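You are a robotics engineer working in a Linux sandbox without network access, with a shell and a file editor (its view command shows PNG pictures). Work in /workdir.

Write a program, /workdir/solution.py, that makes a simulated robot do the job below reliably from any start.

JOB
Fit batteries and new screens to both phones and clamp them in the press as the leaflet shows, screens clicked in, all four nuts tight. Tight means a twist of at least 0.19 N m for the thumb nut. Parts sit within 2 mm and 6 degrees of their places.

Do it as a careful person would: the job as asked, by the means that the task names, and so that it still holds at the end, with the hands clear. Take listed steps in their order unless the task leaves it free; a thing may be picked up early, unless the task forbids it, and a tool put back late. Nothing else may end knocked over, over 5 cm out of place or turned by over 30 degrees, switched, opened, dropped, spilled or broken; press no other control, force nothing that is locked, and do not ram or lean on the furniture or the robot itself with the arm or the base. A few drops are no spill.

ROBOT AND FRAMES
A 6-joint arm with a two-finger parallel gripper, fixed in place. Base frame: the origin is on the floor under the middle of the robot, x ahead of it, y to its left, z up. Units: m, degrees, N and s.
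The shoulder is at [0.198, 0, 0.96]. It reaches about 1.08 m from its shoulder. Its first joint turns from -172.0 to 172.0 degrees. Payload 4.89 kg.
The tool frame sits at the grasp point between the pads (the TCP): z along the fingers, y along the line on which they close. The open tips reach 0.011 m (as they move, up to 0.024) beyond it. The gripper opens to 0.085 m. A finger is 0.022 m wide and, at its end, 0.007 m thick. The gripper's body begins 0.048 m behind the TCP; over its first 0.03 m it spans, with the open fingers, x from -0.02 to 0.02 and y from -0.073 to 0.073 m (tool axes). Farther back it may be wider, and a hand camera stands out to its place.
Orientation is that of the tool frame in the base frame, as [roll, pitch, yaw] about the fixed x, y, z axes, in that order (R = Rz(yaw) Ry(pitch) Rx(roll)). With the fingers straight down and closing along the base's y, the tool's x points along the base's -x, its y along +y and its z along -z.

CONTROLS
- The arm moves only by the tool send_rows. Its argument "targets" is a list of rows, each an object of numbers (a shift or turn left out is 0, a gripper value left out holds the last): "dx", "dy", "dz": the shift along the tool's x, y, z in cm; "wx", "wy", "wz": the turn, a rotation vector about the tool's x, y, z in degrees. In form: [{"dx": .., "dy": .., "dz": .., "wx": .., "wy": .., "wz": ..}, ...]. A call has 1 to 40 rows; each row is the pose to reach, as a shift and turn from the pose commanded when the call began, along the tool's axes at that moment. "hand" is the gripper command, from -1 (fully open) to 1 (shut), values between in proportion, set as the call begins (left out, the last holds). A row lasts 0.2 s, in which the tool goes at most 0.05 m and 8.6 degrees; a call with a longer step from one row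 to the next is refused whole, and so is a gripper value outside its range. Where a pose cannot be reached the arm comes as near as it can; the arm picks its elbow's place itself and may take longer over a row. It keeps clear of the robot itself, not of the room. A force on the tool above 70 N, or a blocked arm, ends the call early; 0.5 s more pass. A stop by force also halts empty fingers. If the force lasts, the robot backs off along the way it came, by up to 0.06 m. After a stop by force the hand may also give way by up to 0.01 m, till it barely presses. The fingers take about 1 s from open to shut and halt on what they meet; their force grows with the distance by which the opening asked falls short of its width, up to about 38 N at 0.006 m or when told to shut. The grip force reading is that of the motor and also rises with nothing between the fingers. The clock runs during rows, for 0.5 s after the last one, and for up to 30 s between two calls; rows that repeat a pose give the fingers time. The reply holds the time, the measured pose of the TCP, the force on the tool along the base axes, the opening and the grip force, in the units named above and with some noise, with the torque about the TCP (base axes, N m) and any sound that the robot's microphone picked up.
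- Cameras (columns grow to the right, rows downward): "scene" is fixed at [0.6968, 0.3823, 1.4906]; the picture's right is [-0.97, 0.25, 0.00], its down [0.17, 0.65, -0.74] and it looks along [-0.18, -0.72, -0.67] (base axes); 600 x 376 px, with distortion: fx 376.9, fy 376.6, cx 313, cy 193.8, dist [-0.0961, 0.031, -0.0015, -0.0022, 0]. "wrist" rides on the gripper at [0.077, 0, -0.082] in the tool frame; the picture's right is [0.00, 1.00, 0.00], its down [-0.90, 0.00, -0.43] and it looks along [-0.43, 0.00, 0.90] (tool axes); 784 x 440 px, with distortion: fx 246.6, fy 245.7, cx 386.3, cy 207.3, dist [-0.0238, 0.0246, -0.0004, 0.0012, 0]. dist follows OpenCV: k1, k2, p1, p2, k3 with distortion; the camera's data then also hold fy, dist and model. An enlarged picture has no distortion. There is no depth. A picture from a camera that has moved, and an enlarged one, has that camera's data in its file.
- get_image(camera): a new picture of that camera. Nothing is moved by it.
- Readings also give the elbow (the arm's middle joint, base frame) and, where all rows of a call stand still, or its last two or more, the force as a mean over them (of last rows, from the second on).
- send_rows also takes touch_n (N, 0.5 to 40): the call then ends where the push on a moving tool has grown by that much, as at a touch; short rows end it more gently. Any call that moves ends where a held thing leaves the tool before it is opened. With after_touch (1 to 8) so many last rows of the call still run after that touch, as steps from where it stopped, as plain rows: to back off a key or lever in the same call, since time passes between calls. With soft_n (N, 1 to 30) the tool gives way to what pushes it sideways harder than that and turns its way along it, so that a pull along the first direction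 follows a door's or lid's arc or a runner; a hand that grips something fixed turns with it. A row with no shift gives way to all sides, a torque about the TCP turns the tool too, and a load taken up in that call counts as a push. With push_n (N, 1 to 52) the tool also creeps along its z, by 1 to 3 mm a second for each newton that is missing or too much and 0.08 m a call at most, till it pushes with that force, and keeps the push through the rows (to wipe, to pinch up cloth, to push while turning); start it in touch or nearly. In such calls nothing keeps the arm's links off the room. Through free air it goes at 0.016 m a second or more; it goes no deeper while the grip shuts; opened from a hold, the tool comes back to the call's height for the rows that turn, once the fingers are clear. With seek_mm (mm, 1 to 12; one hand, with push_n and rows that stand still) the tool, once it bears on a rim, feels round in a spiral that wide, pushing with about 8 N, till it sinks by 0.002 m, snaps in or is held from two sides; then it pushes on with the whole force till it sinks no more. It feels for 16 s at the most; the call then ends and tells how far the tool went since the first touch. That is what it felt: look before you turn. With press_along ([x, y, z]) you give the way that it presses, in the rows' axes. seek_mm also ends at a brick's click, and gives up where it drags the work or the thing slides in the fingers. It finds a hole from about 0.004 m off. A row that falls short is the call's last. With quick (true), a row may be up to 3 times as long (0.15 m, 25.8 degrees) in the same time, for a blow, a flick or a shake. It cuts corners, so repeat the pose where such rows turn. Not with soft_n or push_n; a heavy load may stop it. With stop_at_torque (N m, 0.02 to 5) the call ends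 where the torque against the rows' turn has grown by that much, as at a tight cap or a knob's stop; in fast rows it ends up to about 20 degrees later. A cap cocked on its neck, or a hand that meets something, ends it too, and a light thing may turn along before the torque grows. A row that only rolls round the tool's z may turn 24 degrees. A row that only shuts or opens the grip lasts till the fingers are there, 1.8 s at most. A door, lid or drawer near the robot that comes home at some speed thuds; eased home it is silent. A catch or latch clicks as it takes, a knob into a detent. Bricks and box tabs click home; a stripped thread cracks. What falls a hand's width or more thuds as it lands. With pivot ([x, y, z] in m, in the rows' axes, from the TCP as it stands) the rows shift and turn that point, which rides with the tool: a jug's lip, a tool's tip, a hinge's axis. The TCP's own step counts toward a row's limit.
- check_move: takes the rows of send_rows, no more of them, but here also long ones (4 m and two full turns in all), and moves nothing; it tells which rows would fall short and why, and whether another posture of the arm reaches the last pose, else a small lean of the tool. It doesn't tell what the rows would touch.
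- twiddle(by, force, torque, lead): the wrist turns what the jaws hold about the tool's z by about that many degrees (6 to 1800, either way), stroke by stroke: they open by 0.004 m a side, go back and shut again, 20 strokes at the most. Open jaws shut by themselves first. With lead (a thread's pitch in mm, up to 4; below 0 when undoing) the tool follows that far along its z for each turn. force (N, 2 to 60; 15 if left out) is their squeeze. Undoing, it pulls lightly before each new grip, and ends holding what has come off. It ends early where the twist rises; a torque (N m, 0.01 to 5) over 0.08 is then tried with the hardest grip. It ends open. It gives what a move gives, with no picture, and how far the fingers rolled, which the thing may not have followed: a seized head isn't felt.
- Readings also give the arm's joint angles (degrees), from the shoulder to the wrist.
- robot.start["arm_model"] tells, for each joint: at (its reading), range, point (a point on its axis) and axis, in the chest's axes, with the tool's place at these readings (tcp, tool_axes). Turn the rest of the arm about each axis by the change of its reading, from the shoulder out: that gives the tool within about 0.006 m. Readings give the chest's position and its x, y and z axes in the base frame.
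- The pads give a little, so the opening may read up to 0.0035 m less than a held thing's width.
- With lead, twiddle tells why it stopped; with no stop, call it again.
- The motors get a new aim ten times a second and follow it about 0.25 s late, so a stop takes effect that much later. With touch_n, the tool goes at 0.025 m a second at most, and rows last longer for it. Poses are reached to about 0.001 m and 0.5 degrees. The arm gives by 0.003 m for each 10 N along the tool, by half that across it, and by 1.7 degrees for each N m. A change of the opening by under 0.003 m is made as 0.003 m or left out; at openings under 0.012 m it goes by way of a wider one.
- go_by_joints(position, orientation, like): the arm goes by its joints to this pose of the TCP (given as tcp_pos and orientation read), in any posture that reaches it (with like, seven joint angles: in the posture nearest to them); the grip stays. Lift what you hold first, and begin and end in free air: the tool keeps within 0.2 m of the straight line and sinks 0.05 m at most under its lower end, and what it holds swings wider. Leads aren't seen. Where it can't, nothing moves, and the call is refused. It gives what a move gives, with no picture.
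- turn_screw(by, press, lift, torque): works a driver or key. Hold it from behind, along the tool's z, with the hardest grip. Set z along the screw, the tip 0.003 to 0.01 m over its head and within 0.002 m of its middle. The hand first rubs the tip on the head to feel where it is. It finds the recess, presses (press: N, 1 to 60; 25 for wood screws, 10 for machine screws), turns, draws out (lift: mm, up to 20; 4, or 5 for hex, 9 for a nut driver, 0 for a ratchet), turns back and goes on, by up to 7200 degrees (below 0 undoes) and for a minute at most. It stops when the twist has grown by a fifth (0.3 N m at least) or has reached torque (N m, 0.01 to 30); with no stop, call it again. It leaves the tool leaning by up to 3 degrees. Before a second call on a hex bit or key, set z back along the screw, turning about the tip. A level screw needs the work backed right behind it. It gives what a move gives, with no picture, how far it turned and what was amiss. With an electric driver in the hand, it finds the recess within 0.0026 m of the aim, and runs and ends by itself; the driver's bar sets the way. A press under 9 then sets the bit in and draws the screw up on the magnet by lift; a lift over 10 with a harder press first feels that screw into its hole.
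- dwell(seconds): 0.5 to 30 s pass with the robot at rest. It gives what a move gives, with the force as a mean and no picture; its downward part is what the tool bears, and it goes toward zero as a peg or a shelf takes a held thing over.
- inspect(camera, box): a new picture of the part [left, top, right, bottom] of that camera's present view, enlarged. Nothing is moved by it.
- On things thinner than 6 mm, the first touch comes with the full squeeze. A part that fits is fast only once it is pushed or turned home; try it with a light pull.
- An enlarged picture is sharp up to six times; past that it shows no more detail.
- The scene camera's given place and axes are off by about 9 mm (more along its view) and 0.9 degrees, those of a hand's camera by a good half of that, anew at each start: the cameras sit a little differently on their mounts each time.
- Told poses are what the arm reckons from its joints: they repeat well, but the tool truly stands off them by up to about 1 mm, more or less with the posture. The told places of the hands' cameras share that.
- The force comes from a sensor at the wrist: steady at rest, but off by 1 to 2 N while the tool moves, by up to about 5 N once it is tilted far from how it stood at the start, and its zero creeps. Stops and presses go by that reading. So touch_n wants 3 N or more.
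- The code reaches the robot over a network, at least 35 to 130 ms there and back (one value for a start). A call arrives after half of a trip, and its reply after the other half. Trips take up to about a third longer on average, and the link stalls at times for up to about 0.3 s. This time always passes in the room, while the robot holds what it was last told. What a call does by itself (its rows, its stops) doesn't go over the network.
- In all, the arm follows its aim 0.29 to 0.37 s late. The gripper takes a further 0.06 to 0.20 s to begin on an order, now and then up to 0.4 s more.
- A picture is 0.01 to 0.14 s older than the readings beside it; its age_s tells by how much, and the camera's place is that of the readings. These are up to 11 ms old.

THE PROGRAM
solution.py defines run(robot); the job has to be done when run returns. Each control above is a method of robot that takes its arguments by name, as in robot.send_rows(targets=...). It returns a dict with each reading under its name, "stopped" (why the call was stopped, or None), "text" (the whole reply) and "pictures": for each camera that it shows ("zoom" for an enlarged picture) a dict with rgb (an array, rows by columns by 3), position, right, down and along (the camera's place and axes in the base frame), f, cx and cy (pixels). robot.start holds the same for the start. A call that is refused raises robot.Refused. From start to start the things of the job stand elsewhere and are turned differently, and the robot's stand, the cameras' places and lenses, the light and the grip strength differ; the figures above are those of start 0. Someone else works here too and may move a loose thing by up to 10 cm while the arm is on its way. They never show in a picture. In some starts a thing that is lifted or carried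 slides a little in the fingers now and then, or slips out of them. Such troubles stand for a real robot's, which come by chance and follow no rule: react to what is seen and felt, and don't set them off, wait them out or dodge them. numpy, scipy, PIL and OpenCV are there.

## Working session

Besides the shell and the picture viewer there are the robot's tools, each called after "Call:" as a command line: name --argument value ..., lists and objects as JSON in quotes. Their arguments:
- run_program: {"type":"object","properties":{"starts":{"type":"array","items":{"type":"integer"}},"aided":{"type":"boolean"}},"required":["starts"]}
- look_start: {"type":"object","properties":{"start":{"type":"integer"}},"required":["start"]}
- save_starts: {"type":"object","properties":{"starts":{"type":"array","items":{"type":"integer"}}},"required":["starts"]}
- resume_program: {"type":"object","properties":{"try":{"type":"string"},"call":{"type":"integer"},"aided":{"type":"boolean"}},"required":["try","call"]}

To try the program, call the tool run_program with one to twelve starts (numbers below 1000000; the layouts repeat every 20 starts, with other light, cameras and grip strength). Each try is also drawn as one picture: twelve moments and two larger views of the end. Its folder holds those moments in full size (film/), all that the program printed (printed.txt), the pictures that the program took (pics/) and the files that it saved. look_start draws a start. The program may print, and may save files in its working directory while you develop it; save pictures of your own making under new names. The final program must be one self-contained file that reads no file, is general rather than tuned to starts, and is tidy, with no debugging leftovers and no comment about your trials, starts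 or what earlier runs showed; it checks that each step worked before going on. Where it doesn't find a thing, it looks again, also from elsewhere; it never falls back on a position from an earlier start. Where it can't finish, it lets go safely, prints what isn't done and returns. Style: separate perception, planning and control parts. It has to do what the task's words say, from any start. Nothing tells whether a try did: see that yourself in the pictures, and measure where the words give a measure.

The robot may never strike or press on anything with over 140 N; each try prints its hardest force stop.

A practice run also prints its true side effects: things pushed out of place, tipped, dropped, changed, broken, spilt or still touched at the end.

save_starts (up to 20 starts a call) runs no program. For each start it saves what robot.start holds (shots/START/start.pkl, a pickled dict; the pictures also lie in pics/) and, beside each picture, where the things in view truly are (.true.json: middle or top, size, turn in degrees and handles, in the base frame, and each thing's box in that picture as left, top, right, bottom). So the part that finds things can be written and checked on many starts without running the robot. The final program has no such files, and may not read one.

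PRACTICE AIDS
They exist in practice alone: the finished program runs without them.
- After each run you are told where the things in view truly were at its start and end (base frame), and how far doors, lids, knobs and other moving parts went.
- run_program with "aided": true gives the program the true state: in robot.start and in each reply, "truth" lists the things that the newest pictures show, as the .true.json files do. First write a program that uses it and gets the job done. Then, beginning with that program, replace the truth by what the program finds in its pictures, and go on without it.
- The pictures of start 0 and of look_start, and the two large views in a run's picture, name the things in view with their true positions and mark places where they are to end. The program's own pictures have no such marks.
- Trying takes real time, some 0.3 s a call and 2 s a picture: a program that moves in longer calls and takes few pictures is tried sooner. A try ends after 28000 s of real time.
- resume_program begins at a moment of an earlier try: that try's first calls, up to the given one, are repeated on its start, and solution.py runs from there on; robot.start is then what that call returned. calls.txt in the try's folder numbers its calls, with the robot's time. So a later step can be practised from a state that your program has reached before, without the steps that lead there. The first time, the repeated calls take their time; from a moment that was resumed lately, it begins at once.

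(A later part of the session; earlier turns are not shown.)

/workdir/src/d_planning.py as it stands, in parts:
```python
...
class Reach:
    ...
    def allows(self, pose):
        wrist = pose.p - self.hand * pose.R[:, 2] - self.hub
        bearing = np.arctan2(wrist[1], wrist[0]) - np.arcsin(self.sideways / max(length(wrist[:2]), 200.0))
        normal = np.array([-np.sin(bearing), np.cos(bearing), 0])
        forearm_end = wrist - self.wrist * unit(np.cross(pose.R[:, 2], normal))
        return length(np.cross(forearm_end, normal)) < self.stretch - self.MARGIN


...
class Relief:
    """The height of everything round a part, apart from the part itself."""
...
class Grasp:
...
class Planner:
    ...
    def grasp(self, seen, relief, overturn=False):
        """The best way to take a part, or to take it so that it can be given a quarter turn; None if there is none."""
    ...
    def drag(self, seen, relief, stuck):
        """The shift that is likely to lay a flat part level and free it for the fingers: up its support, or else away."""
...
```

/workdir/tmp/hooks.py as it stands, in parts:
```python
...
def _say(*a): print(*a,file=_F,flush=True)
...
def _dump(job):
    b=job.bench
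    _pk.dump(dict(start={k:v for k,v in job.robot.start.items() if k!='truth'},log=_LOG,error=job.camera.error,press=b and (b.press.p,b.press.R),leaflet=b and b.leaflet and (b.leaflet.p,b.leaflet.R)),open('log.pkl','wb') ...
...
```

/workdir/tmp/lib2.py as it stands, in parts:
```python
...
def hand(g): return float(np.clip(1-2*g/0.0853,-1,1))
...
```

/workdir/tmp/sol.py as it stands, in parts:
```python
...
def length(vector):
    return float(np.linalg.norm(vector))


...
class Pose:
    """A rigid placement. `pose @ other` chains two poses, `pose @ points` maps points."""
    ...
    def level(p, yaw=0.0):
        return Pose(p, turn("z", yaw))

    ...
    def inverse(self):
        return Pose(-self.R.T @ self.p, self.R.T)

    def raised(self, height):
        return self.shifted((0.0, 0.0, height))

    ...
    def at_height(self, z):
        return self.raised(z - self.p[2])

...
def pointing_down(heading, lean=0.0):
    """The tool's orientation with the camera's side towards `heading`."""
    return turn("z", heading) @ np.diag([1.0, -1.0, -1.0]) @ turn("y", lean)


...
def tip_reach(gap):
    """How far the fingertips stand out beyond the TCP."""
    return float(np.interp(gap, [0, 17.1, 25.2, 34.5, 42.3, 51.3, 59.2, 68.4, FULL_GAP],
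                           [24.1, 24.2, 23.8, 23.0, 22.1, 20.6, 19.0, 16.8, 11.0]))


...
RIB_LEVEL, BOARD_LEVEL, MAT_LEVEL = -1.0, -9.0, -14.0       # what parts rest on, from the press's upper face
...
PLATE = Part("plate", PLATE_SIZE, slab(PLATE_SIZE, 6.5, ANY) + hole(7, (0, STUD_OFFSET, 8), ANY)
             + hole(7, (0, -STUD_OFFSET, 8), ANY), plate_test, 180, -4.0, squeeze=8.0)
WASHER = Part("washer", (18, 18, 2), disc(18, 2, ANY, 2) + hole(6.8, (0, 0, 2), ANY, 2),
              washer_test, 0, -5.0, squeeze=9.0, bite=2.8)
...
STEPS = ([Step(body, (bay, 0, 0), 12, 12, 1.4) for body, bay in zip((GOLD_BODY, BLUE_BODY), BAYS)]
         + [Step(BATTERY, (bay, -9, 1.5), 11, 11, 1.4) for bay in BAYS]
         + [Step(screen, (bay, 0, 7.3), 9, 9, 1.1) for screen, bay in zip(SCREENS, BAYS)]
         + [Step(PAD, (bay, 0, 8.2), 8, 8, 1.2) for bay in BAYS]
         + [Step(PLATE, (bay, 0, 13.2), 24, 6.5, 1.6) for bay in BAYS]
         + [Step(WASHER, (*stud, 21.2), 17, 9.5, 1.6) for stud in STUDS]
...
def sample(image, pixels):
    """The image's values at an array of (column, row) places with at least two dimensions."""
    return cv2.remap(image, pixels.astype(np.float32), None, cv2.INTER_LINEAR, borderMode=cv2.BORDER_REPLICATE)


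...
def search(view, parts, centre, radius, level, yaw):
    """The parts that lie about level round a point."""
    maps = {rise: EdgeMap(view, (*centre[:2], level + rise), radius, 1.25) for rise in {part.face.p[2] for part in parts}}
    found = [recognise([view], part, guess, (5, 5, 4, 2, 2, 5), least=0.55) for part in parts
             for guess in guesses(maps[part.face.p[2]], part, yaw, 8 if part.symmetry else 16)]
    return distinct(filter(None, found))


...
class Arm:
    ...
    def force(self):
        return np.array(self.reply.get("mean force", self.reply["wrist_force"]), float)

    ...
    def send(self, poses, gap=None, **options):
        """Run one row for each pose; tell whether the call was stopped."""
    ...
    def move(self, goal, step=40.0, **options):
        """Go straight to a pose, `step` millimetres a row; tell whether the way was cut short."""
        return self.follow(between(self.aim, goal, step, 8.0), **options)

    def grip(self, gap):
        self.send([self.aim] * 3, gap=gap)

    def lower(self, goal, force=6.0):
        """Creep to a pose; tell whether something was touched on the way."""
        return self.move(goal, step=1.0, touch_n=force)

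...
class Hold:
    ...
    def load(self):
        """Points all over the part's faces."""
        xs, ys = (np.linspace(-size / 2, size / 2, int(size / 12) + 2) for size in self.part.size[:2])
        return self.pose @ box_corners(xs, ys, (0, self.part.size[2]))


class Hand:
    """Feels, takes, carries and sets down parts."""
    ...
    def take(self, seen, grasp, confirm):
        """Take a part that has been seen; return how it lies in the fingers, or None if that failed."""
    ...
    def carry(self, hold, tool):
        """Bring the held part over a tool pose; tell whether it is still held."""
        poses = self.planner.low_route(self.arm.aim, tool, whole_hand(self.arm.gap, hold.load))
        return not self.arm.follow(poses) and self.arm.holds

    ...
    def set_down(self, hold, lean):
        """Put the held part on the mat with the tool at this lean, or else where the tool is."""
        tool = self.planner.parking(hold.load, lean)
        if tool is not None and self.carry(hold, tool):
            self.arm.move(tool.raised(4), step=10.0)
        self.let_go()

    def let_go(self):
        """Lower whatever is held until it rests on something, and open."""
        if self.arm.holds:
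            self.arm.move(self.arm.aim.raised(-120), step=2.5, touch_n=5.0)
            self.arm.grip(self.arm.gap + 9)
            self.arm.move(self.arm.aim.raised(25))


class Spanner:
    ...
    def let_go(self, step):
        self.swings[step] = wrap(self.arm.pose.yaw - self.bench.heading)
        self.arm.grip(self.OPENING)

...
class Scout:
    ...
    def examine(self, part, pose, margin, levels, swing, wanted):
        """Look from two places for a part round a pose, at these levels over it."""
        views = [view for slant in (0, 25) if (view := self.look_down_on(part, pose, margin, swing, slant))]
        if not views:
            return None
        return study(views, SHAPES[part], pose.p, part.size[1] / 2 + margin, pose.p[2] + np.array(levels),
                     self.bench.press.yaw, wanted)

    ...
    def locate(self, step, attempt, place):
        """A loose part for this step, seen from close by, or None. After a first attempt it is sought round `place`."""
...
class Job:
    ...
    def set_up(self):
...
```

```bash
cd /workdir; cat tmp/hooks.py tmp/inject.py tmp/noclamp.py; cat build.sh; ls runs | tail -20
```

```text
import pickle as _pk, time as _time, traceback as _tb
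np.set_printoptions(precision=2,suppress=True,linewidth=220)
_LOG=[]; _TAG=['']; _F=open('trace.txt','w'); _S=[None]; _J=[None]
def _say(*a): print(*a,file=_F,flush=True)
_STD=('clock','tcp_pos','orientation','wrist_force','ft_torque','finger_gap','grip_force','joint angles','elbow','chest position','chest axes',"joints allow a turn about the tool's z of",'mean force')
_LAST={}
def _watch(out,s,P):
    res=[]
    if P is None: return res
    tcp=Pose(1000*np.array(out['tcp_pos']),turn('xyz',out['orientation']))
    for t in out.get('truth') or []:
        c=1000*np.array(t['centre'])
        if out['grip_force']>4 and out['finger_gap']>0.005 and length(c-tcp@(0,0,20))<22 and abs(1000*t['size'][0]-1000*out['finger_gap'])<4:
            res.append(f"| {t['name'][:6]} {(tcp.inverse()@c).round(0)} t{t.get('tilt')}")
    return res
class _Spy:
    def __init__(s,r): s.r=r; s.start=r.start; s.Refused=r.Refused; s.truth=r.start.get('truth'); s.n=0; _S[0]=s; s.clock=0
    def __getattr__(s,name):
        f=getattr(s.r,name)
        def g(**kw):
            out=f(**kw); s.n+=1
            if name=='inspect':
                s.truth=out.get('truth')
                _LOG.append(dict(tag=_TAG[0],call=s.n,camera=kw['camera'],picture={k:v for k,v in out['pictures']['zoom'].items() if k!='rgb'},truth=s.truth))
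                _say(f'    #{s.n} picture {len(_LOG)-1}')
            else:
                s.clock=out['clock']
                extra=[l.replace("the force on the tool changed by as much as was asked; the commanded pose now lies on the row's line, as far along as the tool got",'touch') for l in out['text'].split('\n') if l.split(':')[0] not in _STD and not l.startswith('truth')]
                p=1000*np.array(out['tcp_pos']); P=_J[0].bench.press if _J[0] and _J[0].bench else None
                if P is not None: p=P.inverse()@p
                tr=_watch(out,s,P)
                _say(f"    #{s.n} {out['clock']} {name[:4]} {({k:(round(v,2) if isinstance(v,float) else v) for k,v in kw.items() if k!='targets'})} p{p.round(1)} F{np.array(out.get('mean force',out['wrist_force'])).round(1)} T{out['ft_torque'][2]} gap {out['finger_gap']*1000:.1f}/{out['grip_force']}",*(['!!']+extra if extra else []),*tr)
            return out
        return g
def _fmt(x):
    P=_J[0].bench.press
    if isinstance(x,Pose): return str((P.inverse()@x).twist().round(1))
    if isinstance(x,Grasp): return f'lean {x.lean} swing {wrap(x.tool.yaw-_J[0].bench.heading):.0f} tips {(x.part.inverse()@(x.tool@(0,0,tip_reach(x.opening-12)))).round(1)} open {x.opening}'
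    if isinstance(x,float): return f'{x:.2f}'
    if isinstance(x,Sighting): return f'<{x.part.name} {(P.inverse()@x.pose).twist()} {x.agreement:.2f}>'
    if isinstance(x,Part): return x.name
    if isinstance(x,Hold): return f'{x.pose.twist()[:3]} look {(x.pose.inverse()@x.look).twist()}'
    if isinstance(x,Step): return str(x)
    if isinstance(x,(list,tuple)): return '['+', '.join(_fmt(y) for y in x[:6])+']'
    if isinstance(x,(View,)) or callable(x): return '.'
    return str(x.round(1) if isinstance(x,np.ndarray) else x)
def _trace(cls,name):
    f=getattr(cls,name)
    def g(self,*a,**k):
        old=_TAG[0]; _TAG[0]=name+' '+(a[0].part.name if a and isinstance(a[0],(Sighting,Hold)) else _fmt(a[0]) if a and isinstance(a[0],(Part,Step)) else ''); tag=_TAG[0]; t=_time.time(); n=len(_LOG)
        _say(f'> {tag} #{_S[0].n}',*([_fmt(a[1]),a[2]] if name=='examine' else [_fmt(a[1])] if name in ('drag','set_down','take') else []))
        try: out=f(self,*a,**k)
        finally: _TAG[0]=old
        if name=='examine' and len(_LOG)>n: _LOG[n].update(examine=(a[0].name,(a[1].p,a[1].R),a[2],a[3],len(_LOG)-n,out and (out.part.name,(out.pose.p,out.pose.R),out.agreement)))
        _say(f'< {tag}:',_fmt(out),f'({_time.time()-t:.0f}s)'); return out
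    setattr(cls,name,g)
for _c,_ns in ((Scout,'look_for_leaflet calibrate scan examine inspect'),(Hand,'feel click drag take measure place set_down'),(Spanner,'spin nip play'),(Job,'fit_part bring free settle run_down tighten ease_off')):
    for _n in _ns.split(): _trace(_c,_n)
_shoot=Camera.shoot
def _shoot2(self,*a,**k):
    v=_shoot(self,*a,**k); _LOG[-1].update(tool=(v.tool.p,v.tool.R),gap=self.arm.gap); return v
Camera.shoot=_shoot2
_rec=recognise
def recognise(view,part,guess,*a,**k):
    out=_rec(view,part,guess,*a,**k)
    if not _TAG[0].startswith(('scan','examine')):
        _LOG[-1].setdefault('fits',[]).append((part.name,(guess.p,guess.R),out and (out.pose.p,out.pose.R),out and out.agreement))
        _say('      fit',out and ((guess.inverse()@out.pose).twist(),round(float(out.agreement),2)))
    return out
_init=Job.__init__
def _init2(self,robot): _J[0]=self; _init(self,_Spy(robot))
Job.__init__=_init2
def _dump(job):
    b=job.bench
    _pk.dump(dict(start={k:v for k,v in job.robot.start.items() if k!='truth'},log=_LOG,error=job.camera.error,press=b and (b.press.p,b.press.R),leaflet=b and b.leaflet and (b.leaflet.p,b.leaflet.R)),open('log.pkl','wb'))
_run=run
def run(robot):
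    t0=_time.time()
    try: _run(robot)
    except Exception as e:
        _say(_tb.format_exc()); print('CRASH',repr(e))
    finally:
        _dump(_J[0]); print(len(_J[0].to_do),'left; wall',round(_time.time()-t0),'latched',[_J[0].hand.is_latched(b) for b in BAYS])
import random as _rnd
_CH={'washer':0.6,'nut':0.7}; _DEF=0.5; _R=[None]; _DONE=set()
_carry=Hand.carry
def _carry2(self,hold,tool):
    if _R[0] is None: _R[0]=_rnd.Random(int(abs(self.bench.press.p[0])*1000)+_SEED)
    r=_R[0]; n=len(self.bench.done)
    if n in _DONE or r.random()>_CH.get(hold.part.name,_DEF):
        _DONE.add(n); return _carry(self,hold,tool)
    _DONE.add(n)
    poses = self.planner.low_route(self.arm.aim, tool, whole_hand(self.arm.gap, hold.load))
    k=r.randrange(len(poses))
    if k>2: self.arm.follow(poses[:k-2])
    self.arm.follow(poses[max(0,k-2):k+3],gap=hold.part.size[0]+7)
    self.arm.grip(hold.part.size[0]+7); self.arm.move(self.arm.aim.raised(3))
    _say('INJECT',hold.part.name,_fmt(self.arm.pose)); return False
Hand.carry=_carry2
_SEED=2
def _noclamp(self): self.to_do.clear()
Job.clamp=_noclamp
#!/bin/bash
# build.sh [tail files...] : joins the parts into solution.py
cd /workdir; cat src/[a-z]_*.py "$@" > solution.py; cat src/[a-z]_*.py > tmp/sol.py
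027_start22
027_start25
027_start27
028_start100
028_start101
028_start102
028_start103
029_start102
030_start20
030_start23
030_start26
030_start29
031_start21
031_start22
031_start25
031_start27
032_start32
032_start33
032_start34
032_start35
```

```bash
cd /workdir; for f in tmp/exp3.py tmp/exp4.py tmp/ed.py tmp/story.py; do echo "== $f"; cat $f; done; for r in runs/025* runs/026*; do echo $r; head -c 1500 $r/printed.txt; done
```

```text
== tmp/exp3.py
def _pinch(job,part,pose,gaps,press=0,lean=0,side=0,opts={},shift=0,spin=0):
    arm,hand=job.arm,job.hand; w=part.size[0]
    seen=job.scout.examine(part,pose,30,(0,),0,lambda s:True)
    if seen is None: _say('NOTE lost'); return None
    R=seen.pose.R@pointing_down(270,lean)@turn('x',side)
    corner=np.array([-11*np.sign(lean)*np.sign((R@(-np.sign(lean),0,0))[2]*-1) if lean else shift,0,tip_reach(w+gaps[0])])
    tool=Pose(seen.pose.p-R@corner,R)
    hand.go(tool.raised(15),gap=w+gaps[0]); arm.move(tool.raised(4)); arm.lower(tool.raised(-3),3.5)
    z0=arm.pose.p[2]
    if press: arm.send([arm.aim.raised(-press)]*2)
    f0=arm.force[2]; log=[]
    for g in gaps[1:]:
        if spin and g<0: arm.send([arm.aim@Pose.level((0,0,0),spin*k/4) for k in range(1,5)],gap=w+g)
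        else: arm.send([arm.aim]*3,gap=w+g,**opts)
        log.append(f"{arm.gap:.1f}/{arm.reply['grip_force']}({arm.pose.p[2]-z0:.1f}){'!' if arm.reply['stopped'] else ''}")
    arm.move(arm.aim.raised(15),step=6); ok=arm.holds
    _say(f'PINCH {part.name[:6]} dz{z0-tool.p[2]:.1f} {gaps} press {press} lean {lean} side {side} {opts} shift {shift} spin {spin} F {f0:.1f}',*log,'OK' if ok else '')
    if ok: arm.move(arm.aim.raised(-11)); hand.let_go()
    else: arm.grip(w+12)
    return seen.pose
def run(robot):
    job=Job(robot)
    try:
        job.set_up(); P=job.bench.press
        for step,spot in ((STEPS[4],(-40,-168,-14)),(STEPS[10],(60,-150,-14))):
            part=step.part; seen=job.scout.locate(step,0)
            hold=job.hand.take(seen,job.planner.grasp(seen,Relief(job.bench,seen,seen.view)),True)
            pose=P@Pose(spot); tool=pose@hold.pose.inverse(); job.hand.carry(hold,tool); job.arm.move(tool.raised(10)); job.hand.let_go()
            V=[dict(gaps=(6,-4)),dict(gaps=(6,-2),press=2),dict(gaps=(5,2,-1)),dict(gaps=(4,1,-2)),dict(gaps=(5,2,-1),press=2),dict(gaps=(4,1,-2),press=5),
               dict(gaps=(3.5,0.5,-2.5),press=-0.8),dict(gaps=(5,2,-1),opts=dict(push_n=10))]
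            if part is WASHER: V+=[dict(gaps=(5,2,-1),lean=l,press=p) for l in (-10,-30,45) for p in (0,3)]+[dict(gaps=(5,2,-1),side=4,press=2),dict(gaps=(5,2,-1),shift=8),dict(gaps=(5,2,-1),spin=30),dict(gaps=(5,2,-1),press=10)]
            for v in V: pose=_pinch(job,part,pose,**v) or pose
        job.hand.go(job.bench.fingertips_at((0,-150,40)),gap=20); job.camera.shoot(job.arm.pose@box_corners((-12,12),(-18,18),(10,26)))
    except Exception as e:
        _say(_tb.format_exc()); print('CRASH',repr(e))
    finally: _dump(job)
== tmp/exp4.py
def _pinch(job,part,pose,gaps,press=0,lean=0,past=0):
    arm,hand=job.arm,job.hand; w=part.size[0]
    seen=job.scout.examine(part,pose,30,(0,),0,lambda s:True)
    if seen is None: _say('NOTE lost'); return None
    R=seen.pose.R@pointing_down(270,lean)
    sx=1 if R[2,0]<0 else -1
    tool=Pose(seen.pose.p-R@np.array([(11-past)*sx,0,tip_reach(w+gaps[0])]),R)
    hand.go(tool.raised(15),gap=w+gaps[0]); arm.move(tool.raised(4)); arm.lower(tool.raised(-3),3.5)
    z0=arm.pose.p[2]
    if press: arm.send([arm.aim.raised(-press)]*2)
    f0=arm.force[2]; log=[]
    for g in gaps[1:]:
        arm.grip(w+g)
        log.append(f"{arm.gap:.1f}/{arm.reply['grip_force']}({arm.pose.p[2]-z0:.1f}){'!' if arm.reply['stopped'] else ''}")
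    arm.move(arm.aim.raised(15),step=6); log.append(f"up {arm.gap:.1f}/{arm.reply['grip_force']}")
    arm.grip(w-9); log.append(f"sq {arm.gap:.1f}/{arm.reply['grip_force']}"); ok=arm.holds
    job.camera.shoot(arm.pose@box_corners((-22,22),(-18,18),(10,26)))
    t=[t for t in _S[0].truth if 'washer' in t['name']]; t=min(t,key=lambda t:length(1000*np.array(t['centre'])-arm.pose.p))
    _say(f'PINCH dz{z0-tool.p[2]:.1f} {gaps} press {press} lean {lean} past {past} F {f0:.1f}',*log,'OK' if ok else '',(arm.pose.inverse()@(1000*np.array(t['centre']))).round(0),t.get('tilt'))
    if ok: arm.move(arm.aim.raised(-9)); hand.let_go()
    else: arm.grip(w+12)
    return seen.pose
def run(robot):
    job=Job(robot)
    try:
        job.set_up(); P=job.bench.press
        step,spot=STEPS[10],(0,-160,-14)
        part=step.part; seen=job.scout.locate(step,0)
        hold=job.hand.take(seen,job.planner.grasp(seen,Relief(job.bench,seen,seen.view)),True)
        pose=P@Pose(spot); tool=pose@hold.pose.inverse(); job.hand.carry(hold,tool); job.arm.move(tool.raised(10)); job.hand.let_go()
        V=[dict(gaps=g,lean=l,press=p) for l in (-15,15,-28,28) for g,p in (((6,3,0,-3),3),((6,3,0,-3,-6),3),((6,3,0,-3),6))]
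        V+=[dict(gaps=(6,3,0,-3),lean=l,press=4,past=p) for l in (-15,28) for p in (-1.5,1.5)]
        for v in V: pose=_pinch(job,part,pose,**v) or pose
    except Exception as e:
        _say(_tb.format_exc()); print('CRASH',repr(e))
    finally: _dump(job)
== tmp/ed.py

def sub(f,a,b,n=1):
    f='/workdir/src/'+f; s=open(f).read(); assert s.count(a)>=1,(f,a); open(f,'w').write(s.replace(a,b) if n==0 else s.replace(a,b,n))
def block(f,start,end,new):
    f='/workdir/src/'+f; s=open(f).read(); i=s.index(start); j=s.index(end,i+1) if end else len(s); open(f,'w').write(s[:i]+new+s[j:])
== tmp/story.py
import sys,re
L=open(f'runs/{sys.argv[1]}/trace.txt').read().split('\n'); lo,hi=int(sys.argv[2]),int(sys.argv[3]) if len(sys.argv)>3 else 9999; call=0; last=None
for l in L:
    m=re.match(r'    #(\d+)',l)
    if m: call=int(m[1])
    if not lo<=call<=hi: continue
    s=re.sub(r' +',' ',re.sub(r' \(\d+s\)','',l)).replace('[ ','[')
    if s.startswith('< examine'): last=s; continue
    if re.match(r'(> (take|drag|set_down|ease)|INJECT|< (take|place|settle|inspect|feel|click))',s) or (re.search(r'!! (?!stopped in row \d+: (touch|the torque))',s)):
        if last: print(call,'ex',last.split(': ',1)[1][:90]); last=None
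        print(call,s[:150] if '!!' not in s else s.split(' p[')[1].split(']')[0]+s.split('!!')[1][:60])
runs/025_start20
runs/025_start24
runs/026_start20
runs/026_start24
```

```bash
cd /workdir; grep -h PINCH runs/026*/trace.txt | cut -c1-230; echo; grep -h "PINCH washer" runs/025*/trace.txt | cut -c1-200
```

```text
PINCH dz-0.5 (6, 3, 0, -3) press 3 lean -15 past 0 F 7.2 19.7/0.0(0.1) 18.0/0.0(0.2)! 3.1/0.0(0.3)! up 15.3/0.0 sq 8.2/0.1  [32.  4. 32.] 0
PINCH dz0.1 (6, 3, 0, -3, -6) press 3 lean -15 past 0 F 7.7 20.1/0.0(0.1) 16.7/2.5(0.2) 16.7/18.6(0.2) 16.7/17.9(0.2) up 16.7/18.3 sq 16.3/48.7 OK [12.  0. 23.] 0
PINCH dz0.1 (6, 3, 0, -3) press 6 lean -15 past 0 F 15.3 21.1/3.3(0.0) 17.7/3.4(0.2) 16.7/16.2(0.2) up 16.7/16.6 sq 16.3/48.3 OK [12.  0. 23.] 0
PINCH dz-0.0 (6, 3, 0, -3) press 3 lean 15 past 0 F 8.7 19.7/0.4(0.1) 16.7/4.5(0.3) 16.7/16.1(0.3) up 15.0/0.0 sq 9.5/0.1  [-12.  -0.  35.] 0
PINCH dz0.0 (6, 3, 0, -3, -6) press 3 lean 15 past 0 F 9.4 20.1/1.1(0.1) 16.3/1.8(0.2) 16.3/15.9(0.2) 16.3/18.7(0.3) up 16.3/19.0 sq 16.3/49.1 OK [-9. -0. 24.] 0
PINCH dz-0.1 (6, 3, 0, -3) press 6 lean 15 past 0 F 17.6 20.7/2.3(0.0) 17.7/3.7(0.1) 16.3/18.3(0.2) up 15.3/0.0 sq 8.5/0.1  [-12.   1.  32.] 0
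PINCH dz-0.3 (6, 3, 0, -3) press 3 lean -28 past 0 F 7.2 20.7/0.0(0.0) 17.3/0.7(0.2) 16.3/16.2(0.0) up 21.1/0.9 sq 8.2/0.1  [16. -0. 33.] 0
PINCH dz-0.2 (6, 3, 0, -3, -6) press 3 lean -28 past 0 F 7.2 20.1/0.5(0.0) 16.3/5.1(0.1) 16.3/32.2(0.1) 16.3/20.4(0.1) up 16.3/20.8 sq 16.3/48.6 OK [10.  0. 23.] 0
PINCH dz-0.3 (6, 3, 0, -3) press 6 lean -28 past 0 F 14.5 20.7/3.6(0.3) 16.3/0.0(0.2)! 16.7/6.0(0.4)! up 15.0/0.0 sq 9.9/0.0  [18. -0. 36.] 0
PINCH dz-0.4 (6, 3, 0, -3) press 3 lean 28 past 0 F 10.1 20.4/1.0(0.1) 16.7/0.7(0.2) 16.3/16.0(0.2) up 20.1/0.9 sq 9.5/0.0  [-16.   0.  34.] 0
PINCH dz0.5 (6, 3, 0, -3, -6) press 3 lean 28 past 0 F 9.6 18.4/1.9(0.1) 18.4/2.0(0.1) 16.3/38.7(0.1)! 16.3/21.2(0.2) up 16.3/20.8 sq 16.3/48.8 OK [-10.   0.  24.] 0
PINCH dz0.3 (6, 3, 0, -3) press 6 lean 28 past 0 F 18.8 20.7/3.6(0.0) 17.7/3.3(-0.1) 16.3/16.7(0.0) up 15.3/0.1 sq 8.5/0.1  [-14.  -0.  31.] 0
PINCH dz-0.2 (6, 3, 0, -3) press 4 lean -15 past -1.5 F 10.3 20.4/2.3(0.1) 16.3/1.1(0.2) 16.3/18.3(0.2) up 16.3/49.0 sq 16.3/48.8 OK [12. -0. 22.] 0
PINCH dz0.5 (6, 3, 0, -3) press 4 lean -15 past 1.5 F 9.9 20.1/1.5(0.1) 16.3/1.7(0.2) 16.3/21.0(0.2) up 22.1/0.8 sq 9.9/0.1  [12. -0. 34.] 0
PINCH dz-0.8 (6, 3, 0, -3) press 4 lean 28 past -1.5 F 12.8 20.4/1.8(0.1) 16.7/1.7(0.1) 16.3/4.6(0.0) up 18.4/0.6 sq 9.5/0.1  [-16.  -1.  33.] 0
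PINCH dz0.0 (6, 3, 0, -3) press 4 lean 28 past 1.5 F 12.9 20.1/2.1(0.1) 16.3/2.2(0.6) 16.3/18.1(0.6) up 15.0/0.9 sq 9.9/0.1  [-16.   0.  33.] 0
PINCH dz-0.1 (6, 3, 0, -3) press 3 lean -15 past 0 F 8.1 17.9/1.9(0.1) 17.9/1.3(0.1) 17.9/18.7(0.1) up 17.9/17.9 sq 17.5/38.6 OK [10. -0. 23.] 0
PINCH dz0.2 (6, 3, 0, -3, -6) press 3 lean -15 past 0 F 7.8 19.4/2.0(0.2) 17.9/10.0(0.2) 17.9/18.2(0.2) 17.9/23.4(0.2) up 17.9/23.9 sq 17.5/38.1 OK [11. -0. 24.] 0
PINCH dz-0.0 (6, 3, 0, -3) press 6 lean -15 past 0 F 15.6 20.1/3.9(0.1) 17.9/9.0(0.2) 17.9/17.0(0.2) up 17.9/18.5 sq 5.7/0.1  [20. -0. 30.] 0
PINCH dz-0.2 (6, 3, 0, -3) press 3 lean 15 past 0 F 8.6 21.3/0.1(0.0) 16.7/1.4(-0.3) 16.7/18.4(-0.2) up 16.7/38.7 sq 16.7/39.0 OK [-10.  -0.  24.] 0
PINCH dz-0.3 (6, 3, 0, -3, -6) press 3 lean 15 past 0 F 8.4 20.5/0.0(0.0) 16.7/4.0(0.2)! 16.3/38.8(0.2) 16.7/20.6(0.2) up 16.3/20.7 sq 16.3/38.7 OK [-10.  -0.  24.] 0
PINCH dz-0.1 (6, 3, 0, -3) press 6 lean 15 past 0 F 16.6 20.1/4.4(0.0) 16.7/4.5(0.4) 16.3/39.0(0.5) up 16.3/38.5 sq 16.3/38.4 OK [-10.  -0.  24.] 0
PINCH dz0.0 (6, 3, 0, -3) press 3 lean -28 past 0 F 7.5 21.3/0.1(-0.1) 16.7/1.4(0.0) 16.7/38.6(0.1) up 16.7/38.6 sq 16.7/39.1 OK [11. -0. 23.] 0
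PINCH dz-0.1 (6, 3, 0, -3, -6) press 3 lean -28 past 0 F 8.0 21.3/0.1(0.0) 16.7/1.5(0.1) 16.3/38.7(0.2) 16.7/20.4(0.2) up 16.3/19.4 sq 16.3/39.2 OK [11. -0. 24.] 0
PINCH dz-0.5 (6, 3, 0, -3) press 6 lean -28 past 0 F 15.2 19.4/2.9(0.2) 16.7/7.6(0.3) 16.3/16.7(0.3) up 16.3/39.0 sq 16.3/38.5 OK [11.  0. 24.] 0
PINCH dz-0.9 (6, 3, 0, -3) press 3 lean 28 past 0 F 9.4 19.4/2.6(0.1) 16.7/7.1(0.2) 16.3/39.6(0.3) up 17.5/0.1 sq 8.0/0.1  [-16.   0.  34.] 0
PINCH dz-0.4 (6, 3, 0, -3, -6) press 3 lean 28 past 0 F 9.8 20.1/1.5(0.0) 16.3/5.8(0.2) 16.3/38.9(0.3) 16.3/20.7(0.3) up 16.3/20.5 sq 16.3/38.7 OK [-11.  -0.  24.] 0
PINCH dz0.1 (6, 3, 0, -3) press 6 lean 28 past 0 F 18.7 17.9/0.0(0.2) 17.9/0.1(0.2) 16.3/17.0(0.3) up 16.3/39.1 sq 16.3/38.7 OK [-10.   0.  24.] 0
PINCH dz-0.6 (6, 3, 0, -3) press 4 lean -15 past -1.5 F 10.1 19.4/2.1(0.1) 16.3/3.0(0.4)! 16.3/38.3(0.4) up 16.3/38.6 sq 16.3/38.9 OK [13. -0. 23.] 0
PINCH dz0.8 (6, 3, 0, -3) press 4 lean -15 past 1.5 F 10.8 20.1/3.0(0.1) 19.4/0.5(0.4)! 16.3/3.9(0.3)! up 14.8/0.0 sq 9.5/0.1  [15.  0. 39.] 0
PINCH dz-1.3 (6, 3, 0, -3) press 4 lean 28 past -1.5 F 12.7 18.2/1.4(0.0) 16.3/0.1(0.0) 16.3/38.9(0.1) up 16.3/39.0 sq 16.3/38.5 OK [-11.   0.  24.] 0
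PINCH dz0.8 (6, 3, 0, -3) press 4 lean 28 past 1.5 F 12.5 19.8/3.6(0.0) 16.3/5.7(-0.1) 16.3/38.8(0.0) up 16.3/38.8 sq 16.3/38.6 OK [-8.  1. 25.] 0

PINCH washer dz0.6 (6, -4) press 0 lean 0 side 0 {} shift 0 spin 0 F 0.1 13.3/0.0(1.9) 
PINCH washer dz-0.2 (6, -2) press 2 lean 0 side 0 {} shift 0 spin 0 F 5.5 16.7/0.9(1.2) 
PINCH washer dz0.7 (5, 2, -1) press 0 lean 0 side 0 {} shift 0 spin 0 F 0.1 20.1/0.2(0.1) 16.7/0.2(1.3) 
PINCH washer dz0.5 (4, 1, -2) press 0 lean 0 side 0 {} shift 0 spin 0 F 0.7 18.4/0.1(0.3) 15.3/0.8(1.9) 
PINCH washer dz0.3 (5, 2, -1) press 2 lean 0 side 0 {} shift 0 spin 0 F 5.1 19.7/0.9(0.1) 15.6/0.0(1.6) 
PINCH washer dz0.1 (4, 1, -2) press 5 lean 0 side 0 {} shift 0 spin 0 F 13.0 18.4/2.6(0.0) 15.0/0.7(1.5) 
PINCH washer dz0.1 (3.5, 0.5, -2.5) press -0.8 lean 0 side 0 {} shift 0 spin 0 F 0.1 18.0/0.0(1.2) 15.3/0.0(2.0) 
PINCH washer dz0.5 (5, 2, -1) press 0 lean 0 side 0 {'push_n': 10} shift 0 spin 0 F 0.8 20.1/0.2(1.0)! 16.7/0.0(0.3) 
PINCH washer dz0.4 (5, 2, -1) press 0 lean -10 side 0 {} shift 0 spin 0 F 0.2 20.4/0.1(0.1) 17.3/0.0(0.2) 
PINCH washer dz-0.2 (5, 2, -1) press 3 lean -10 side 0 {} shift 0 spin 0 F 7.5 19.0/0.9(0.1) 16.7/4.0(0.2) 
PINCH washer dz0.4 (5, 2, -1) press 0 lean -30 side 0 {} shift 0 spin 0 F 0.5 20.1/0.0(0.1) 16.7/1.6(0.4) 
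PINCH washer dz0.5 (5, 2, -1) press 3 lean -30 side 0 {} shift 0 spin 0 F 7.7 19.7/0.5(0.2) 16.3/4.2(0.2) 
PINCH washer dz0.1 (5, 2, -1) press 0 lean 45 side 0 {} shift 0 spin 0 F 2.4 19.7/0.4(0.1) 16.3/0.4(0.2) 
PINCH washer dz0.4 (5, 2, -1) press 3 lean 45 side 0 {} shift 0 spin 0 F 10.2 18.7/2.1(0.0) 16.3/6.5(0.0) OK
PINCH washer dz1.2 (5, 2, -1) press 2 lean 0 side 4 {} shift 0 spin 0 F 5.2 20.1/0.0(-0.1) 17.3/1.3(-0.2) 
PINCH washer dz0.0 (5, 2, -1) press 0 lean 0 side 0 {} shift 8 spin 0 F 0.4 19.7/0.0(0.2) 16.3/0.1(0.3) 
PINCH washer dz-0.2 (5, 2, -1) press 0 lean 0 side 0 {} shift 0 spin 30 F 0.6 19.7/0.3(0.1) 16.7/1.0(0.3) 
PINCH washer dz-0.1 (5, 2, -1) press 10 lean 0 side 0 {} shift 0 spin 0 F 25.3 17.7/3.3(0.1) 17.7/3.8(0.1) 
PINCH washer dz0.8 (6, -4) press 0 lean 0 side 0 {} shift 0 spin 0 F -0.3 14.1/0.0(2.0) 
PINCH washer dz0.4 (6, -2) press 2 lean 0 side 0 {} shift 0 spin 0 F 5.8 14.4/0.0(2.1)! 
PINCH washer dz1.2 (5, 2, -1) press 0 lean 0 side 0 {} shift 0 spin 0 F 0.4 20.5/0.4(0.1) 17.5/0.4(1.2) 
PINCH washer dz0.5 (4, 1, -2) press 0 lean 0 side 0 {} shift 0 spin 0 F 0.1 19.4/0.1(0.1) 16.3/0.0(1.7) 
PINCH washer dz0.8 (5, 2, -1) press 2 lean 0 side 0 {} shift 0 spin 0 F 5.6 19.8/0.0(0.1) 14.4/0.0(2.0) 
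PINCH washer dz0.8 (4, 1, -2) press 5 lean 0 side 0 {} shift 0 spin 0 F 13.8 17.9/1.4(0.0) 12.9/0.3(1.9) 
PINCH washer dz-0.2 (3.5, 0.5, -2.5) press -0.8 lean 0 side 0 {} shift 0 spin 0 F -0.2 18.6/0.0(0.8) 15.6/0.4(1.7) 
PINCH washer dz0.6 (5, 2, -1) press 0 lean 0 side 0 {'push_n': 10} shift 0 spin 0 F -0.2 20.9/2.1(0.0) 15.2/2.6(1.4) 
PINCH washer dz0.0 (5, 2, -1) press 0 lean -10 side 0 {} shift 0 spin 0 F 0.7 20.1/0.2(0.2) 17.9/2.3(0.2) 
PINCH washer dz-0.0 (5, 2, -1) press 3 lean -10 side 0 {} shift 0 spin 0 F 8.2 20.9/0.1(0.0) 17.1/5.9(0.1) OK
PINCH washer dz0.3 (5, 2, -1) press 0 lean -30 side 0 {} shift 0 spin 0 F 0.8 20.5/0.2(0.2) 17.1/0.1(0.2) 
PINCH washer dz0.2 (5, 2, -1) press 3 lean -30 side 0 {} shift 0 spin 0 F 7.0 23.6/0.0(0.0) 16.7/4.4(0.1) OK
PINCH washer dz0.1 (5, 2, -1) press 0 lean 45 side 0 {} shift 0 spin 0 F 1.1 20.1/0.2(0.1) 17.1/0.2(0.2) 
PINCH washer dz-0.7 (5, 2, -1) press 3 lean 45 side 0 {} shift 0 spin 0 F 10.0 20.9/0.1(0.0) 16.7/6.3(0.3) OK
PINCH washer dz0.8 (5, 2, -1) press 2 lean 0 side 4 {} shift 0 spin 0 F 5.5 20.9/1.0(-0.1) 16.7/1.0(-0.5) 
PINCH washer dz0.3 (5, 2, -1) press 0 lean 0 side 0 {} shift 8 spin 0 F -0.2 19.8/0.3(0.1) 16.7/0.4(0.5) 
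PINCH washer dz0.7 (5, 2, -1) press 0 lean 0 side 0 {} shift 0 spin 30 F 0.5 20.1/0.6(0.1) 17.1/0.1(0.4) 
PINCH washer dz0.1 (5, 2, -1) press 10 lean 0 side 0 {} shift 0 spin 0 F 26.3 17.9/2.3(1.3) 13.7/1.9(1.7) 
```

```bash
cd /workdir; cat > tmp/pinches.py <<'E'
import sys,re,glob
for f in sorted(sum([glob.glob(f'runs/{p}*/trace.txt') for p in sys.argv[1:]],[])):
    L=open(f).read().split('\n'); i=0
    for i,l in enumerate(L):
        if l.startswith('> take washer') and 'open 24' in l:
            j=next(k for k in range(i,len(L)) if L[k].startswith('< take'))
            blk=L[i:j+1]
            g=[re.search(r'p\[(.*?)\] F\[(.*?)\].*gap (\S+)(.*)',b) for b in blk if "'hand'" in b]
            g=[m for m in g if m]
            print(f[5:16],l.split()[3],' '.join(l.split()[4:8]),'|',' '.join(m[3]+('!' if '!!' in m[4] else '') for m in g[-6:]),'z',g[-1][1].split()[-1] if g else '', 'OK' if 'None' not in blk[-1] else '--')
E
python3 tmp/pinches.py 027 028 029 030 031 032
```

```text
027_start21 #418 lean -15 swing 60 | 23.6/0.1 23.6/0.0 21.2/0.1 17.3/2.6 16.4/29.7! 16.4/27.1 z 26.7 OK
027_start21 #480 lean -15 swing 15 | 23.9/0.1 21.2/1.0 18.0/0.0 14.8/0.0! 12.1/0.1 23.9/0.1 z 18.1 --
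027_start21 #504 lean 15 swing -75 | 23.9/0.0 23.9/0.1 19.3/1.1 16.7/3.7 16.7/20.1 16.7/25.7 z 17.6 OK
027_start21 #640 lean 28 swing -2 | 23.9/0.0 23.9/0.0 19.3/1.3 16.7/4.1 16.7/19.4 16.7/25.6 z 17.5 OK
027_start22 #592 lean 15 swing -15 | 23.9/0.0 21.3/0.0 17.9/0.1 15.1/0.1 12.0/0.1 23.9/0.0 z 31. --
027_start22 #614 lean -15 swing 15 | 23.7/0.0 20.3/0.0 17.2/0.0 14.3/0.5 10.4/0.0 23.9/0.0 z 27.2 --
027_start22 #635 lean 15 swing -30 | 23.7/0.0 23.7/0.0 20.3/0.1 17.2/1.3 16.9/38.3 16.9/20.9 z 25.9 OK
027_start22 #738 lean -15 swing -0 | 23.7/0.1 20.0/1.5 16.1/0.6 14.8/0.0 11.2/0.6 23.9/0.2 z 47.6 --
027_start22 #760 lean 15 swing 0 | 23.9/0.0 20.0/0.3 17.7/4.6 14.0/3.1 9.9/0.5 23.7/0.0 z 49.1 --
027_start22 #780 lean -15 swing -0 | 23.7/0.0 19.5/0.2 16.1/0.8 15.1/0.0 11.2/0.8 23.9/0.0 z 47.7 --
027_start22 #884 lean -15 swing 0 | 23.7/0.0 19.5/1.1 16.1/1.6 16.1/0.2 11.2/1.0 23.9/0.0 z 47.8 --
027_start22 #907 lean 15 swing -0 | 23.9/0.0 20.3/1.4 17.9/0.1! 14.0/2.6 12.5/0.5 24.4/0.1 z 49.1 --
027_start22 #927 lean -15 swing -15 | 23.7/0.0 20.0/0.8 16.9/2.3 14.8/0.1! 12.0/0.3 23.9/0.0 z 48.8 --
027_start22 #946 lean -15 swing 0 | 23.9/0.1 21.6/1.5 17.9/0.5 15.1/1.1 12.5/0.8 23.9/0.0 z 47.3 --
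027_start22 #966 lean 15 swing 0 | 23.7/0.0 21.3/1.8 18.5/1.4 13.5/5.7 10.4/0.5 24.4/0.1 z 49. --
027_start22 #986 lean -15 swing -15 | 24.4/0.0 21.6/1.4 17.9/2.3 15.1/0.1 12.5/0.5 24.4/0.0 z 47.5 --
027_start22 #1005 lean -15 swing -0 | 23.9/0.0 23.9/0.1 21.3/1.6 18.7/2.0 16.9/17.3 16.9/19.1 z 47.2 --
027_start25 #621 lean 15 swing 8 | 24.5/0.0 21.1/0.0 16.3/1.3 15.6/0.0 9.9/2.4 24.5/0.0 z 16.4 --
027_start25 #646 lean 28 swing -1 | 23.5/0.1 23.5/0.0 19.7/1.1 16.7/2.3 16.7/16.8 16.7/25.3 z 16.7 OK
031_start22 #418 lean 15 swing 30 | 23.7/0.1 23.7/0.0 19.5/1.5 16.9/5.6 16.9/5.5 16.4/21.5 z 17.2 OK
031_start22 #477 lean -15 swing -0 | 23.9/0.0 21.3/1.6 18.5/1.3 15.6/0.4 12.0/0.2 23.9/0.0 z 18.7 --
031_start22 #501 lean -15 swing 15 | 24.4/0.2 24.4/0.0 20.3/0.5 16.4/0.1 24.4/0.1 16.4/17.7 z 17.4 OK
031_start22 #584 lean -15 swing 15 | 24.4/0.0 20.3/0.3 16.4/0.9 14.0/3.8 12.0/0.1! 23.9/0.0 z 17.3 --
031_start22 #606 lean 15 swing -60 | 23.7/0.0 23.7/0.1 20.0/0.3 16.9/2.4 16.9/33.6! 16.9/21.1 z 17.1 OK
031_start27 #520 lean -15 swing 0 | 24.0/0.1 19.2/1.2 16.5/3.2 16.5/2.4 12.4/0.0! 23.5/0.0 z 17.4 --
031_start27 #542 lean -15 swing -15 | 23.5/0.1 23.5/0.1 18.4/2.3 16.7/3.7 16.5/18.2! 16.5/27.5 z 17.3 OK
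031_start27 #612 lean -28 swing 90 | 23.5/0.1 18.4/2.0 18.9/0.1 11.9/0.1 10.5/1.0 24.0/0.0 z 17.7 --
031_start27 #632 lean 28 swing -93 | 24.0/0.1 21.6/0.1 17.5/0.3 14.9/0.0! 12.7/0.0 24.0/0.0 z 17.6 --
032_start33 #454 lean 15 swing -45 | 24.4/0.1 24.4/0.0 21.1/0.0 16.8/1.7 16.8/17.6 16.8/26.8 z 26.4 OK
032_start33 #541 lean -15 swing 0 | 24.4/0.1 19.6/1.0 17.3/4.1 15.1/0.0! 12.0/0.1 24.0/0.1 z 17.5 --
032_start33 #565 lean -15 swing -0 | 23.6/0.0 19.9/2.6 18.0/4.8 17.5/16.5 13.2/0.0! 24.0/0.0 z 19.2 --
032_start33 #589 lean -15 swing -15 | 23.6/0.1 23.6/0.1 19.9/2.1 16.8/2.8 16.8/16.2 16.8/26.9 z 17.5 --
032_start33 #613 lean -15 swing -15 | 23.6/0.1 19.2/2.0 16.8/4.3 14.9/0.1! 12.7/0.1 24.0/0.1 z 19.3 --
032_start33 #636 lean -15 swing 15 | 23.6/0.0 23.6/0.1 19.9/2.0 16.8/2.1 16.8/25.2! 16.3/23.7 z 17.6 OK
032_start33 #661 lean -15 swing 15 | 24.0/0.1 19.2/0.6 17.3/5.1 16.8/17.1 9.6/0.1 23.6/0.1 z 18.2 --
032_start33 #706 lean -15 swing 0 | 24.0/0.1 24.0/0.0 19.2/1.7 16.8/5.2 16.8/4.0 16.3/24.3 z 17.2 OK
032_start33 #761 lean -15 swing -0 | 23.6/0.1 23.6/0.0 20.8/0.7 18.0/0.6 18.0/15.6 18.0/26.8 z 25.3 OK
032_start33 #786 lean 15 swing 0 | 23.6/0.1 20.4/0.1 17.5/0.6 14.4/0.0 10.3/0.3 23.6/0.1 z 47.5 --
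032_start33 #807 lean -15 swing 0 | 24.0/0.1 21.1/0.5 18.4/1.6 14.9/1.3 10.8/1.2 23.6/0.0 z 47.5 --
032_start33 #826 lean 15 swing 15 | 24.0/0.0 19.2/1.2 16.8/3.7 14.9/0.0! 12.0/0.1 24.0/0.1 z 48.2 --
032_start33 #845 lean 15 swing 30 | 23.6/0.2 22.1/0.3 18.4/1.7 12.7/2.2 9.2/1.7 24.0/0.0 z 49.6 --
032_start33 #885 lean 15 swing -0 | 23.6/0.1 19.9/1.0 16.3/2.0 15.1/0.1! 12.0/0.0 24.0/0.0 z 47.7 --
032_start33 #905 lean -15 swing -15 | 23.6/0.0 19.6/0.7 16.8/3.0 14.9/0.1! 12.0/0.1 24.0/0.1 z 49.3 --
032_start33 #926 lean -15 swing 0 | 24.0/0.0 20.8/0.1 17.5/3.7 11.5/0.8 12.0/1.4 23.6/0.0 z 47.2 --
032_start33 #944 lean -15 swing -30 | 23.6/0.0 23.6/0.1 19.9/1.5 16.8/2.4! 16.8/14.4! 16.8/26.5 z 47.7 OK
032_start34 #483 lean -15 swing -0 | 23.6/0.0 20.4/0.0 17.6/4.9 16.4/16.8 10.8/0.5 23.6/0.0 z 19.3 --
032_start34 #507 lean 15 swing -0 | 23.6/0.0 23.6/0.1 19.2/1.9 16.8/6.4 16.8/5.8 16.4/17.2 z 17.2 OK
032_start35 #692 lean 15 swing -75 | 23.9/0.1 20.8/0.3 16.9/1.9 14.3/0.2! 11.7/0.3 23.7/0.1 z 19.4 --
032_start35 #714 lean 15 swing -90 | 23.9/0.0 23.9/0.0 19.5/1.4 16.9/6.9 16.9/17.5 16.9/21.4 z 17.3 --
032_start35 #736 lean 15 swing -90 | 23.7/0.2 19.2/1.4 18.7/0.2 14.8/0.0! 12.0/0.1 23.9/0.1 z 19. --
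032_start35 #758 lean -15 swing 60 | 23.7/0.0 23.7/0.1 21.6/2.7 16.9/2.7 16.9/17.6 16.9/21.8 z 17.3 OK
032_start35 #841 lean -15 swing 15 | 23.7/0.0 19.2/2.1 18.7/0.0 15.6/0.0! 11.7/0.1 23.7/0.2 z 19.1 --
032_start35 #863 lean -15 swing 0 | 23.7/0.1 20.3/0.0 18.7/0.0 15.6/0.8! 12.0/0.1 23.9/0.0 z 17.7 --
032_start35 #885 lean 15 swing -0 | 23.7/0.1 20.8/1.2 17.9/0.3 14.8/0.0! 12.0/0.1 23.9/0.0 z 18. --
032_start35 #907 lean -15 swing 45 | 23.7/0.0 23.7/0.1 21.6/0.0 16.9/2.8 16.9/17.6! 16.9/21.7 z 17.4 OK
```

```bash
cd /workdir; python3 - <<'E'
import pickle
d=pickle.load(open('runs/032_start33/log.pkl','rb'))
for e in d['log'][-3:]:
    print([t for t in e['truth'] if 'washer' in t['name']][:1])
E
grep -n -A24 "> take washer #786" runs/032_start33/trace.txt | cut -c1-200
```

```text
[{'name': 'washer', 'centre': [0.534, -0.334, 0.776], 'size': [0.018, 0.018, 0.002], 'yaw': -108.0, 'tilt': 180, 'foot_top_z': [0.775, 0.777]}]
[{'name': 'washer', 'centre': [0.534, -0.334, 0.776], 'size': [0.018, 0.018, 0.002], 'yaw': -108.0, 'tilt': 180, 'foot_top_z': [0.775, 0.777]}]
[{'name': 'washer', 'centre': [0.534, -0.334, 0.776], 'size': [0.018, 0.018, 0.002], 'yaw': -108.0, 'tilt': 180, 'foot_top_z': [0.775, 0.777]}]
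1646:> take washer #786 lean 15 swing 0 tips [  0.  -11.2   2.7] open 24
1647-    #787 1106.2 send {'hand': 0.44} p[63.8 68.4 73.7] F[-0.1  0.1 -1.5] T0.01 gap 23.6/0.1
1648-    #788 picture 185
1649-      fit (array([-0.27,  0.04, -0.56, -0.03,  0.02, -0.  ]), 0.91)
1650-    #789 1107.4 send {} p[63.7 68.5 65.1] F[ 0.2  0.  -0.8] T0.04 gap 23.6/0.2
1651-    #790 1111.6 send {'touch_n': 3.5} p[63.8 68.4 49.9] F[ 0.7 -0.1 -0.9] T0.03 gap 23.6/0.0 !! stopped in row 18: touch
1652-    #791 1112.7 send {} p[63.8 68.  48. ] F[-0.8  1.6  1.5] T0.06 gap 23.6/0.2
1653-    #792 1114.0 send {'hand': 0.51} p[63.2 68.1 47.5] F[-0.7  1.   1.6] T0.04 gap 20.4/0.1
1654-    #793 1115.2 send {'hand': 0.58} p[63.2 68.  47.7] F[0.1 0.1 0.4] T0.03 gap 17.5/0.6
1655-    #794 1116.5 send {'hand': 0.65} p[63.2 68.1 47.7] F[ 0.  -0.  -0.4] T0.02 gap 14.4/0.0
1656-    #795 1118.0 send {'hand': 0.72} p[63.2 68.  47.5] F[-0.2  0.5  1.2] T0.02 gap 10.3/0.3
1657-    #796 1119.6 send {'hand': 0.44} p[63.2 68.  47.5] F[-0.1  0.2 -0.2] T0.03 gap 23.6/0.1
1658-< take washer: None (25s)
1659-< bring washer at the back in the blue bay: False (27s)
1660-> examine washer #796 [63.2 68.   0.   0.   0.   0. ] 90
1661-    #797 1121.3 send {'hand': -1.0} p[63.4 68.2 70.2] F[-0.6 -0.1 -1.1] T-0.01 gap 85.2/0.1
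1662-    #798 1122.6 send {'hand': -1.0} p[ 63.8 108.5 109.4] F[-0.5  0.4 -1. ] T-0.02 gap 85.2/0.1
1663-    #799 picture 186
1664-    #800 1124.1 send {'hand': -1.0} p[64.3 31.8 74.6] F[ 0.3  0.  -0.1] T-0.01 gap 85.2/0.0
1665-    #801 picture 187
1666-< examine washer: <washer [63.9  82.34 21.54  0.    0.    0.  ] 0.81> (12s)
1667-> examine washer #801 [63.9 82.3 21.5  0.   0.   0. ] 25
1668-    #802 1133.2 send {'hand': -1.0} p[ 63.2 132.   95.5] F[-0.4  1.  -0.5] T0.0 gap 85.2/0.0
1669-    #803 1134.2 send {'hand': -1.0} p[ 65.1 162.6  96. ] F[-0.4  0.2 -0.2] T-0.01 gap 85.2/0.0
1670-    #804 picture 188
```

```bash
cd /workdir; cat > tmp/exp5.py <<'E'
import random as _rnd
_V=[None]
def _tw(arm):
    t=[t for t in (arm.reply.get('truth') or []) if 'washer' in t['name']]
    if not t: return ''
    t=min(t,key=lambda t:length(1000*np.array(t['centre'])-arm.pose.p))
    return f"{(arm.pose.inverse()@(1000*np.array(t['centre']))).round(0).astype(int)}t{t.get('tilt',0)%180}".replace('  ',' ')
def _pinch(self,tool,width):
    v=_V[0]; arm=self.arm; log=v['log']=[]
    arm.lower(tool.raised(-3),force=3.5)
    arm.send([arm.aim.raised(-v.get('press',3))]*2); z0=arm.pose.p[2]
    log.append(f"dz{z0-tool.p[2]:.1f} F{arm.force[2]:.1f} {_tw(arm)}")
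    for spare in v.get('seq',(3,0,-3,-6)):
        arm.grip(width+spare); log.append(f"{arm.gap:.1f}/{arm.reply['grip_force']}({arm.pose.p[2]-z0:.1f})")
    log.append(_tw(arm))
Hand.pinch=_pinch
_VS=[dict(n='A',lean=15,off=11.5),dict(n='B',lean=15,off=9.5),dict(n='C',lean=15,off=8),dict(n='D',lean=28,off=11),dict(n='E',lean=28,off=9.5),
     dict(n='F',lean=15,off=10.5,press=5.5),dict(n='G',lean=15,off=10.5,seq=(2,-9)),dict(n='H',lean=8,off=9.5),dict(n='I',lean=40,off=10.5)]
_ROUNDS=6
def run(robot):
    job=Job(robot)
    try:
        job.set_up(); P=job.bench.press; hand,arm=job.hand,job.arm; r=_rnd.Random(int(abs(P.p[0])*1000))
        plates=[s for s in job.bench.loose if s.part is PLATE and s.is_sure]
        seen=job.scout.locate(STEPS[8],0,P.p); spot=seen.pose.at_height(P.p[2]+BOARD_LEVEL)
        hold=hand.take(seen,job.planner.grasp(seen,Relief(job.bench,seen,seen.view)),True); hand.set_down(hold,0)
        spot=Pose.level(spot.p,P.yaw)
        seen=job.scout.locate(STEPS[10],0,P.p)
        hold=hand.take(seen,job.planner.grasp(seen,Relief(job.bench,seen,seen.view)),True)
        tool=Pose.level(spot.p,(arm.aim@hold.pose).yaw)@hold.pose.inverse(); hand.carry(hold,tool); arm.move(tool.raised(10)); hand.let_go()
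        pose=spot; sign=1
        for k in range(_ROUNDS):
          for v in r.sample(_VS,len(_VS)):
            v=_V[0]=dict(v)
            seen=job.scout.examine(WASHER,pose,25,(0,),0,lambda s:True) or job.scout.examine(WASHER,spot,60,(0,),0,lambda s:True)
            if seen is None: _say('NOTE lost'); return
            if length((seen.pose.p-spot.p)[:2])>14:
                hand.drag(seen,Pose.level(spot.p,seen.pose.yaw)); seen=job.scout.examine(WASHER,spot,25,(0,),0,lambda s:True)
                if seen is None: _say('NOTE lost'); return
            pose=seen.pose; swing=r.choice((-30,-15,0,15,30)); lean=v['lean']*r.choice((-1,1))
            R=pointing_down(270+swing,lean); tool=seen.pose@Pose(-R@(v['off']*np.sign(-R[2,0]),0,tip_reach(24)),R)
            if not job.planner.reach.allows(tool.raised(30)):
                lean=-lean; R=pointing_down(270+swing,lean); tool=seen.pose@Pose(-R@(v['off']*np.sign(-R[2,0]),0,tip_reach(24)),R)
            g=Grasp(tool,seen.pose@Pose.level((0,0,0),swing),24,lean,True,np.array([0,0,12.]))
            hold=hand.take(seen,g,True)
            if hold: arm.move(arm.aim.raised(15))
            ok=bool(hold) and arm.holds
            _say('PINCH',v['n'],lean,swing,f'z{pose.p[2]-P.p[2]:.1f}',*v.get('log',[]),'OK' if ok else '--')
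            if ok:
                tool=Pose.level(spot.p,(arm.aim@hold.pose).yaw)@hold.pose.inverse(); arm.move(tool.raised(5)); hand.let_go(); pose=spot
            else: arm.grip(30); arm.move(arm.aim.raised(20))
    except Exception as e:
        _say(_tb.format_exc()); print('CRASH',repr(e))
    finally: _dump(job)
E
./build.sh tmp/hooks.py tmp/exp5.py; python3 -c "import solution"
```

```text
(no output)
```

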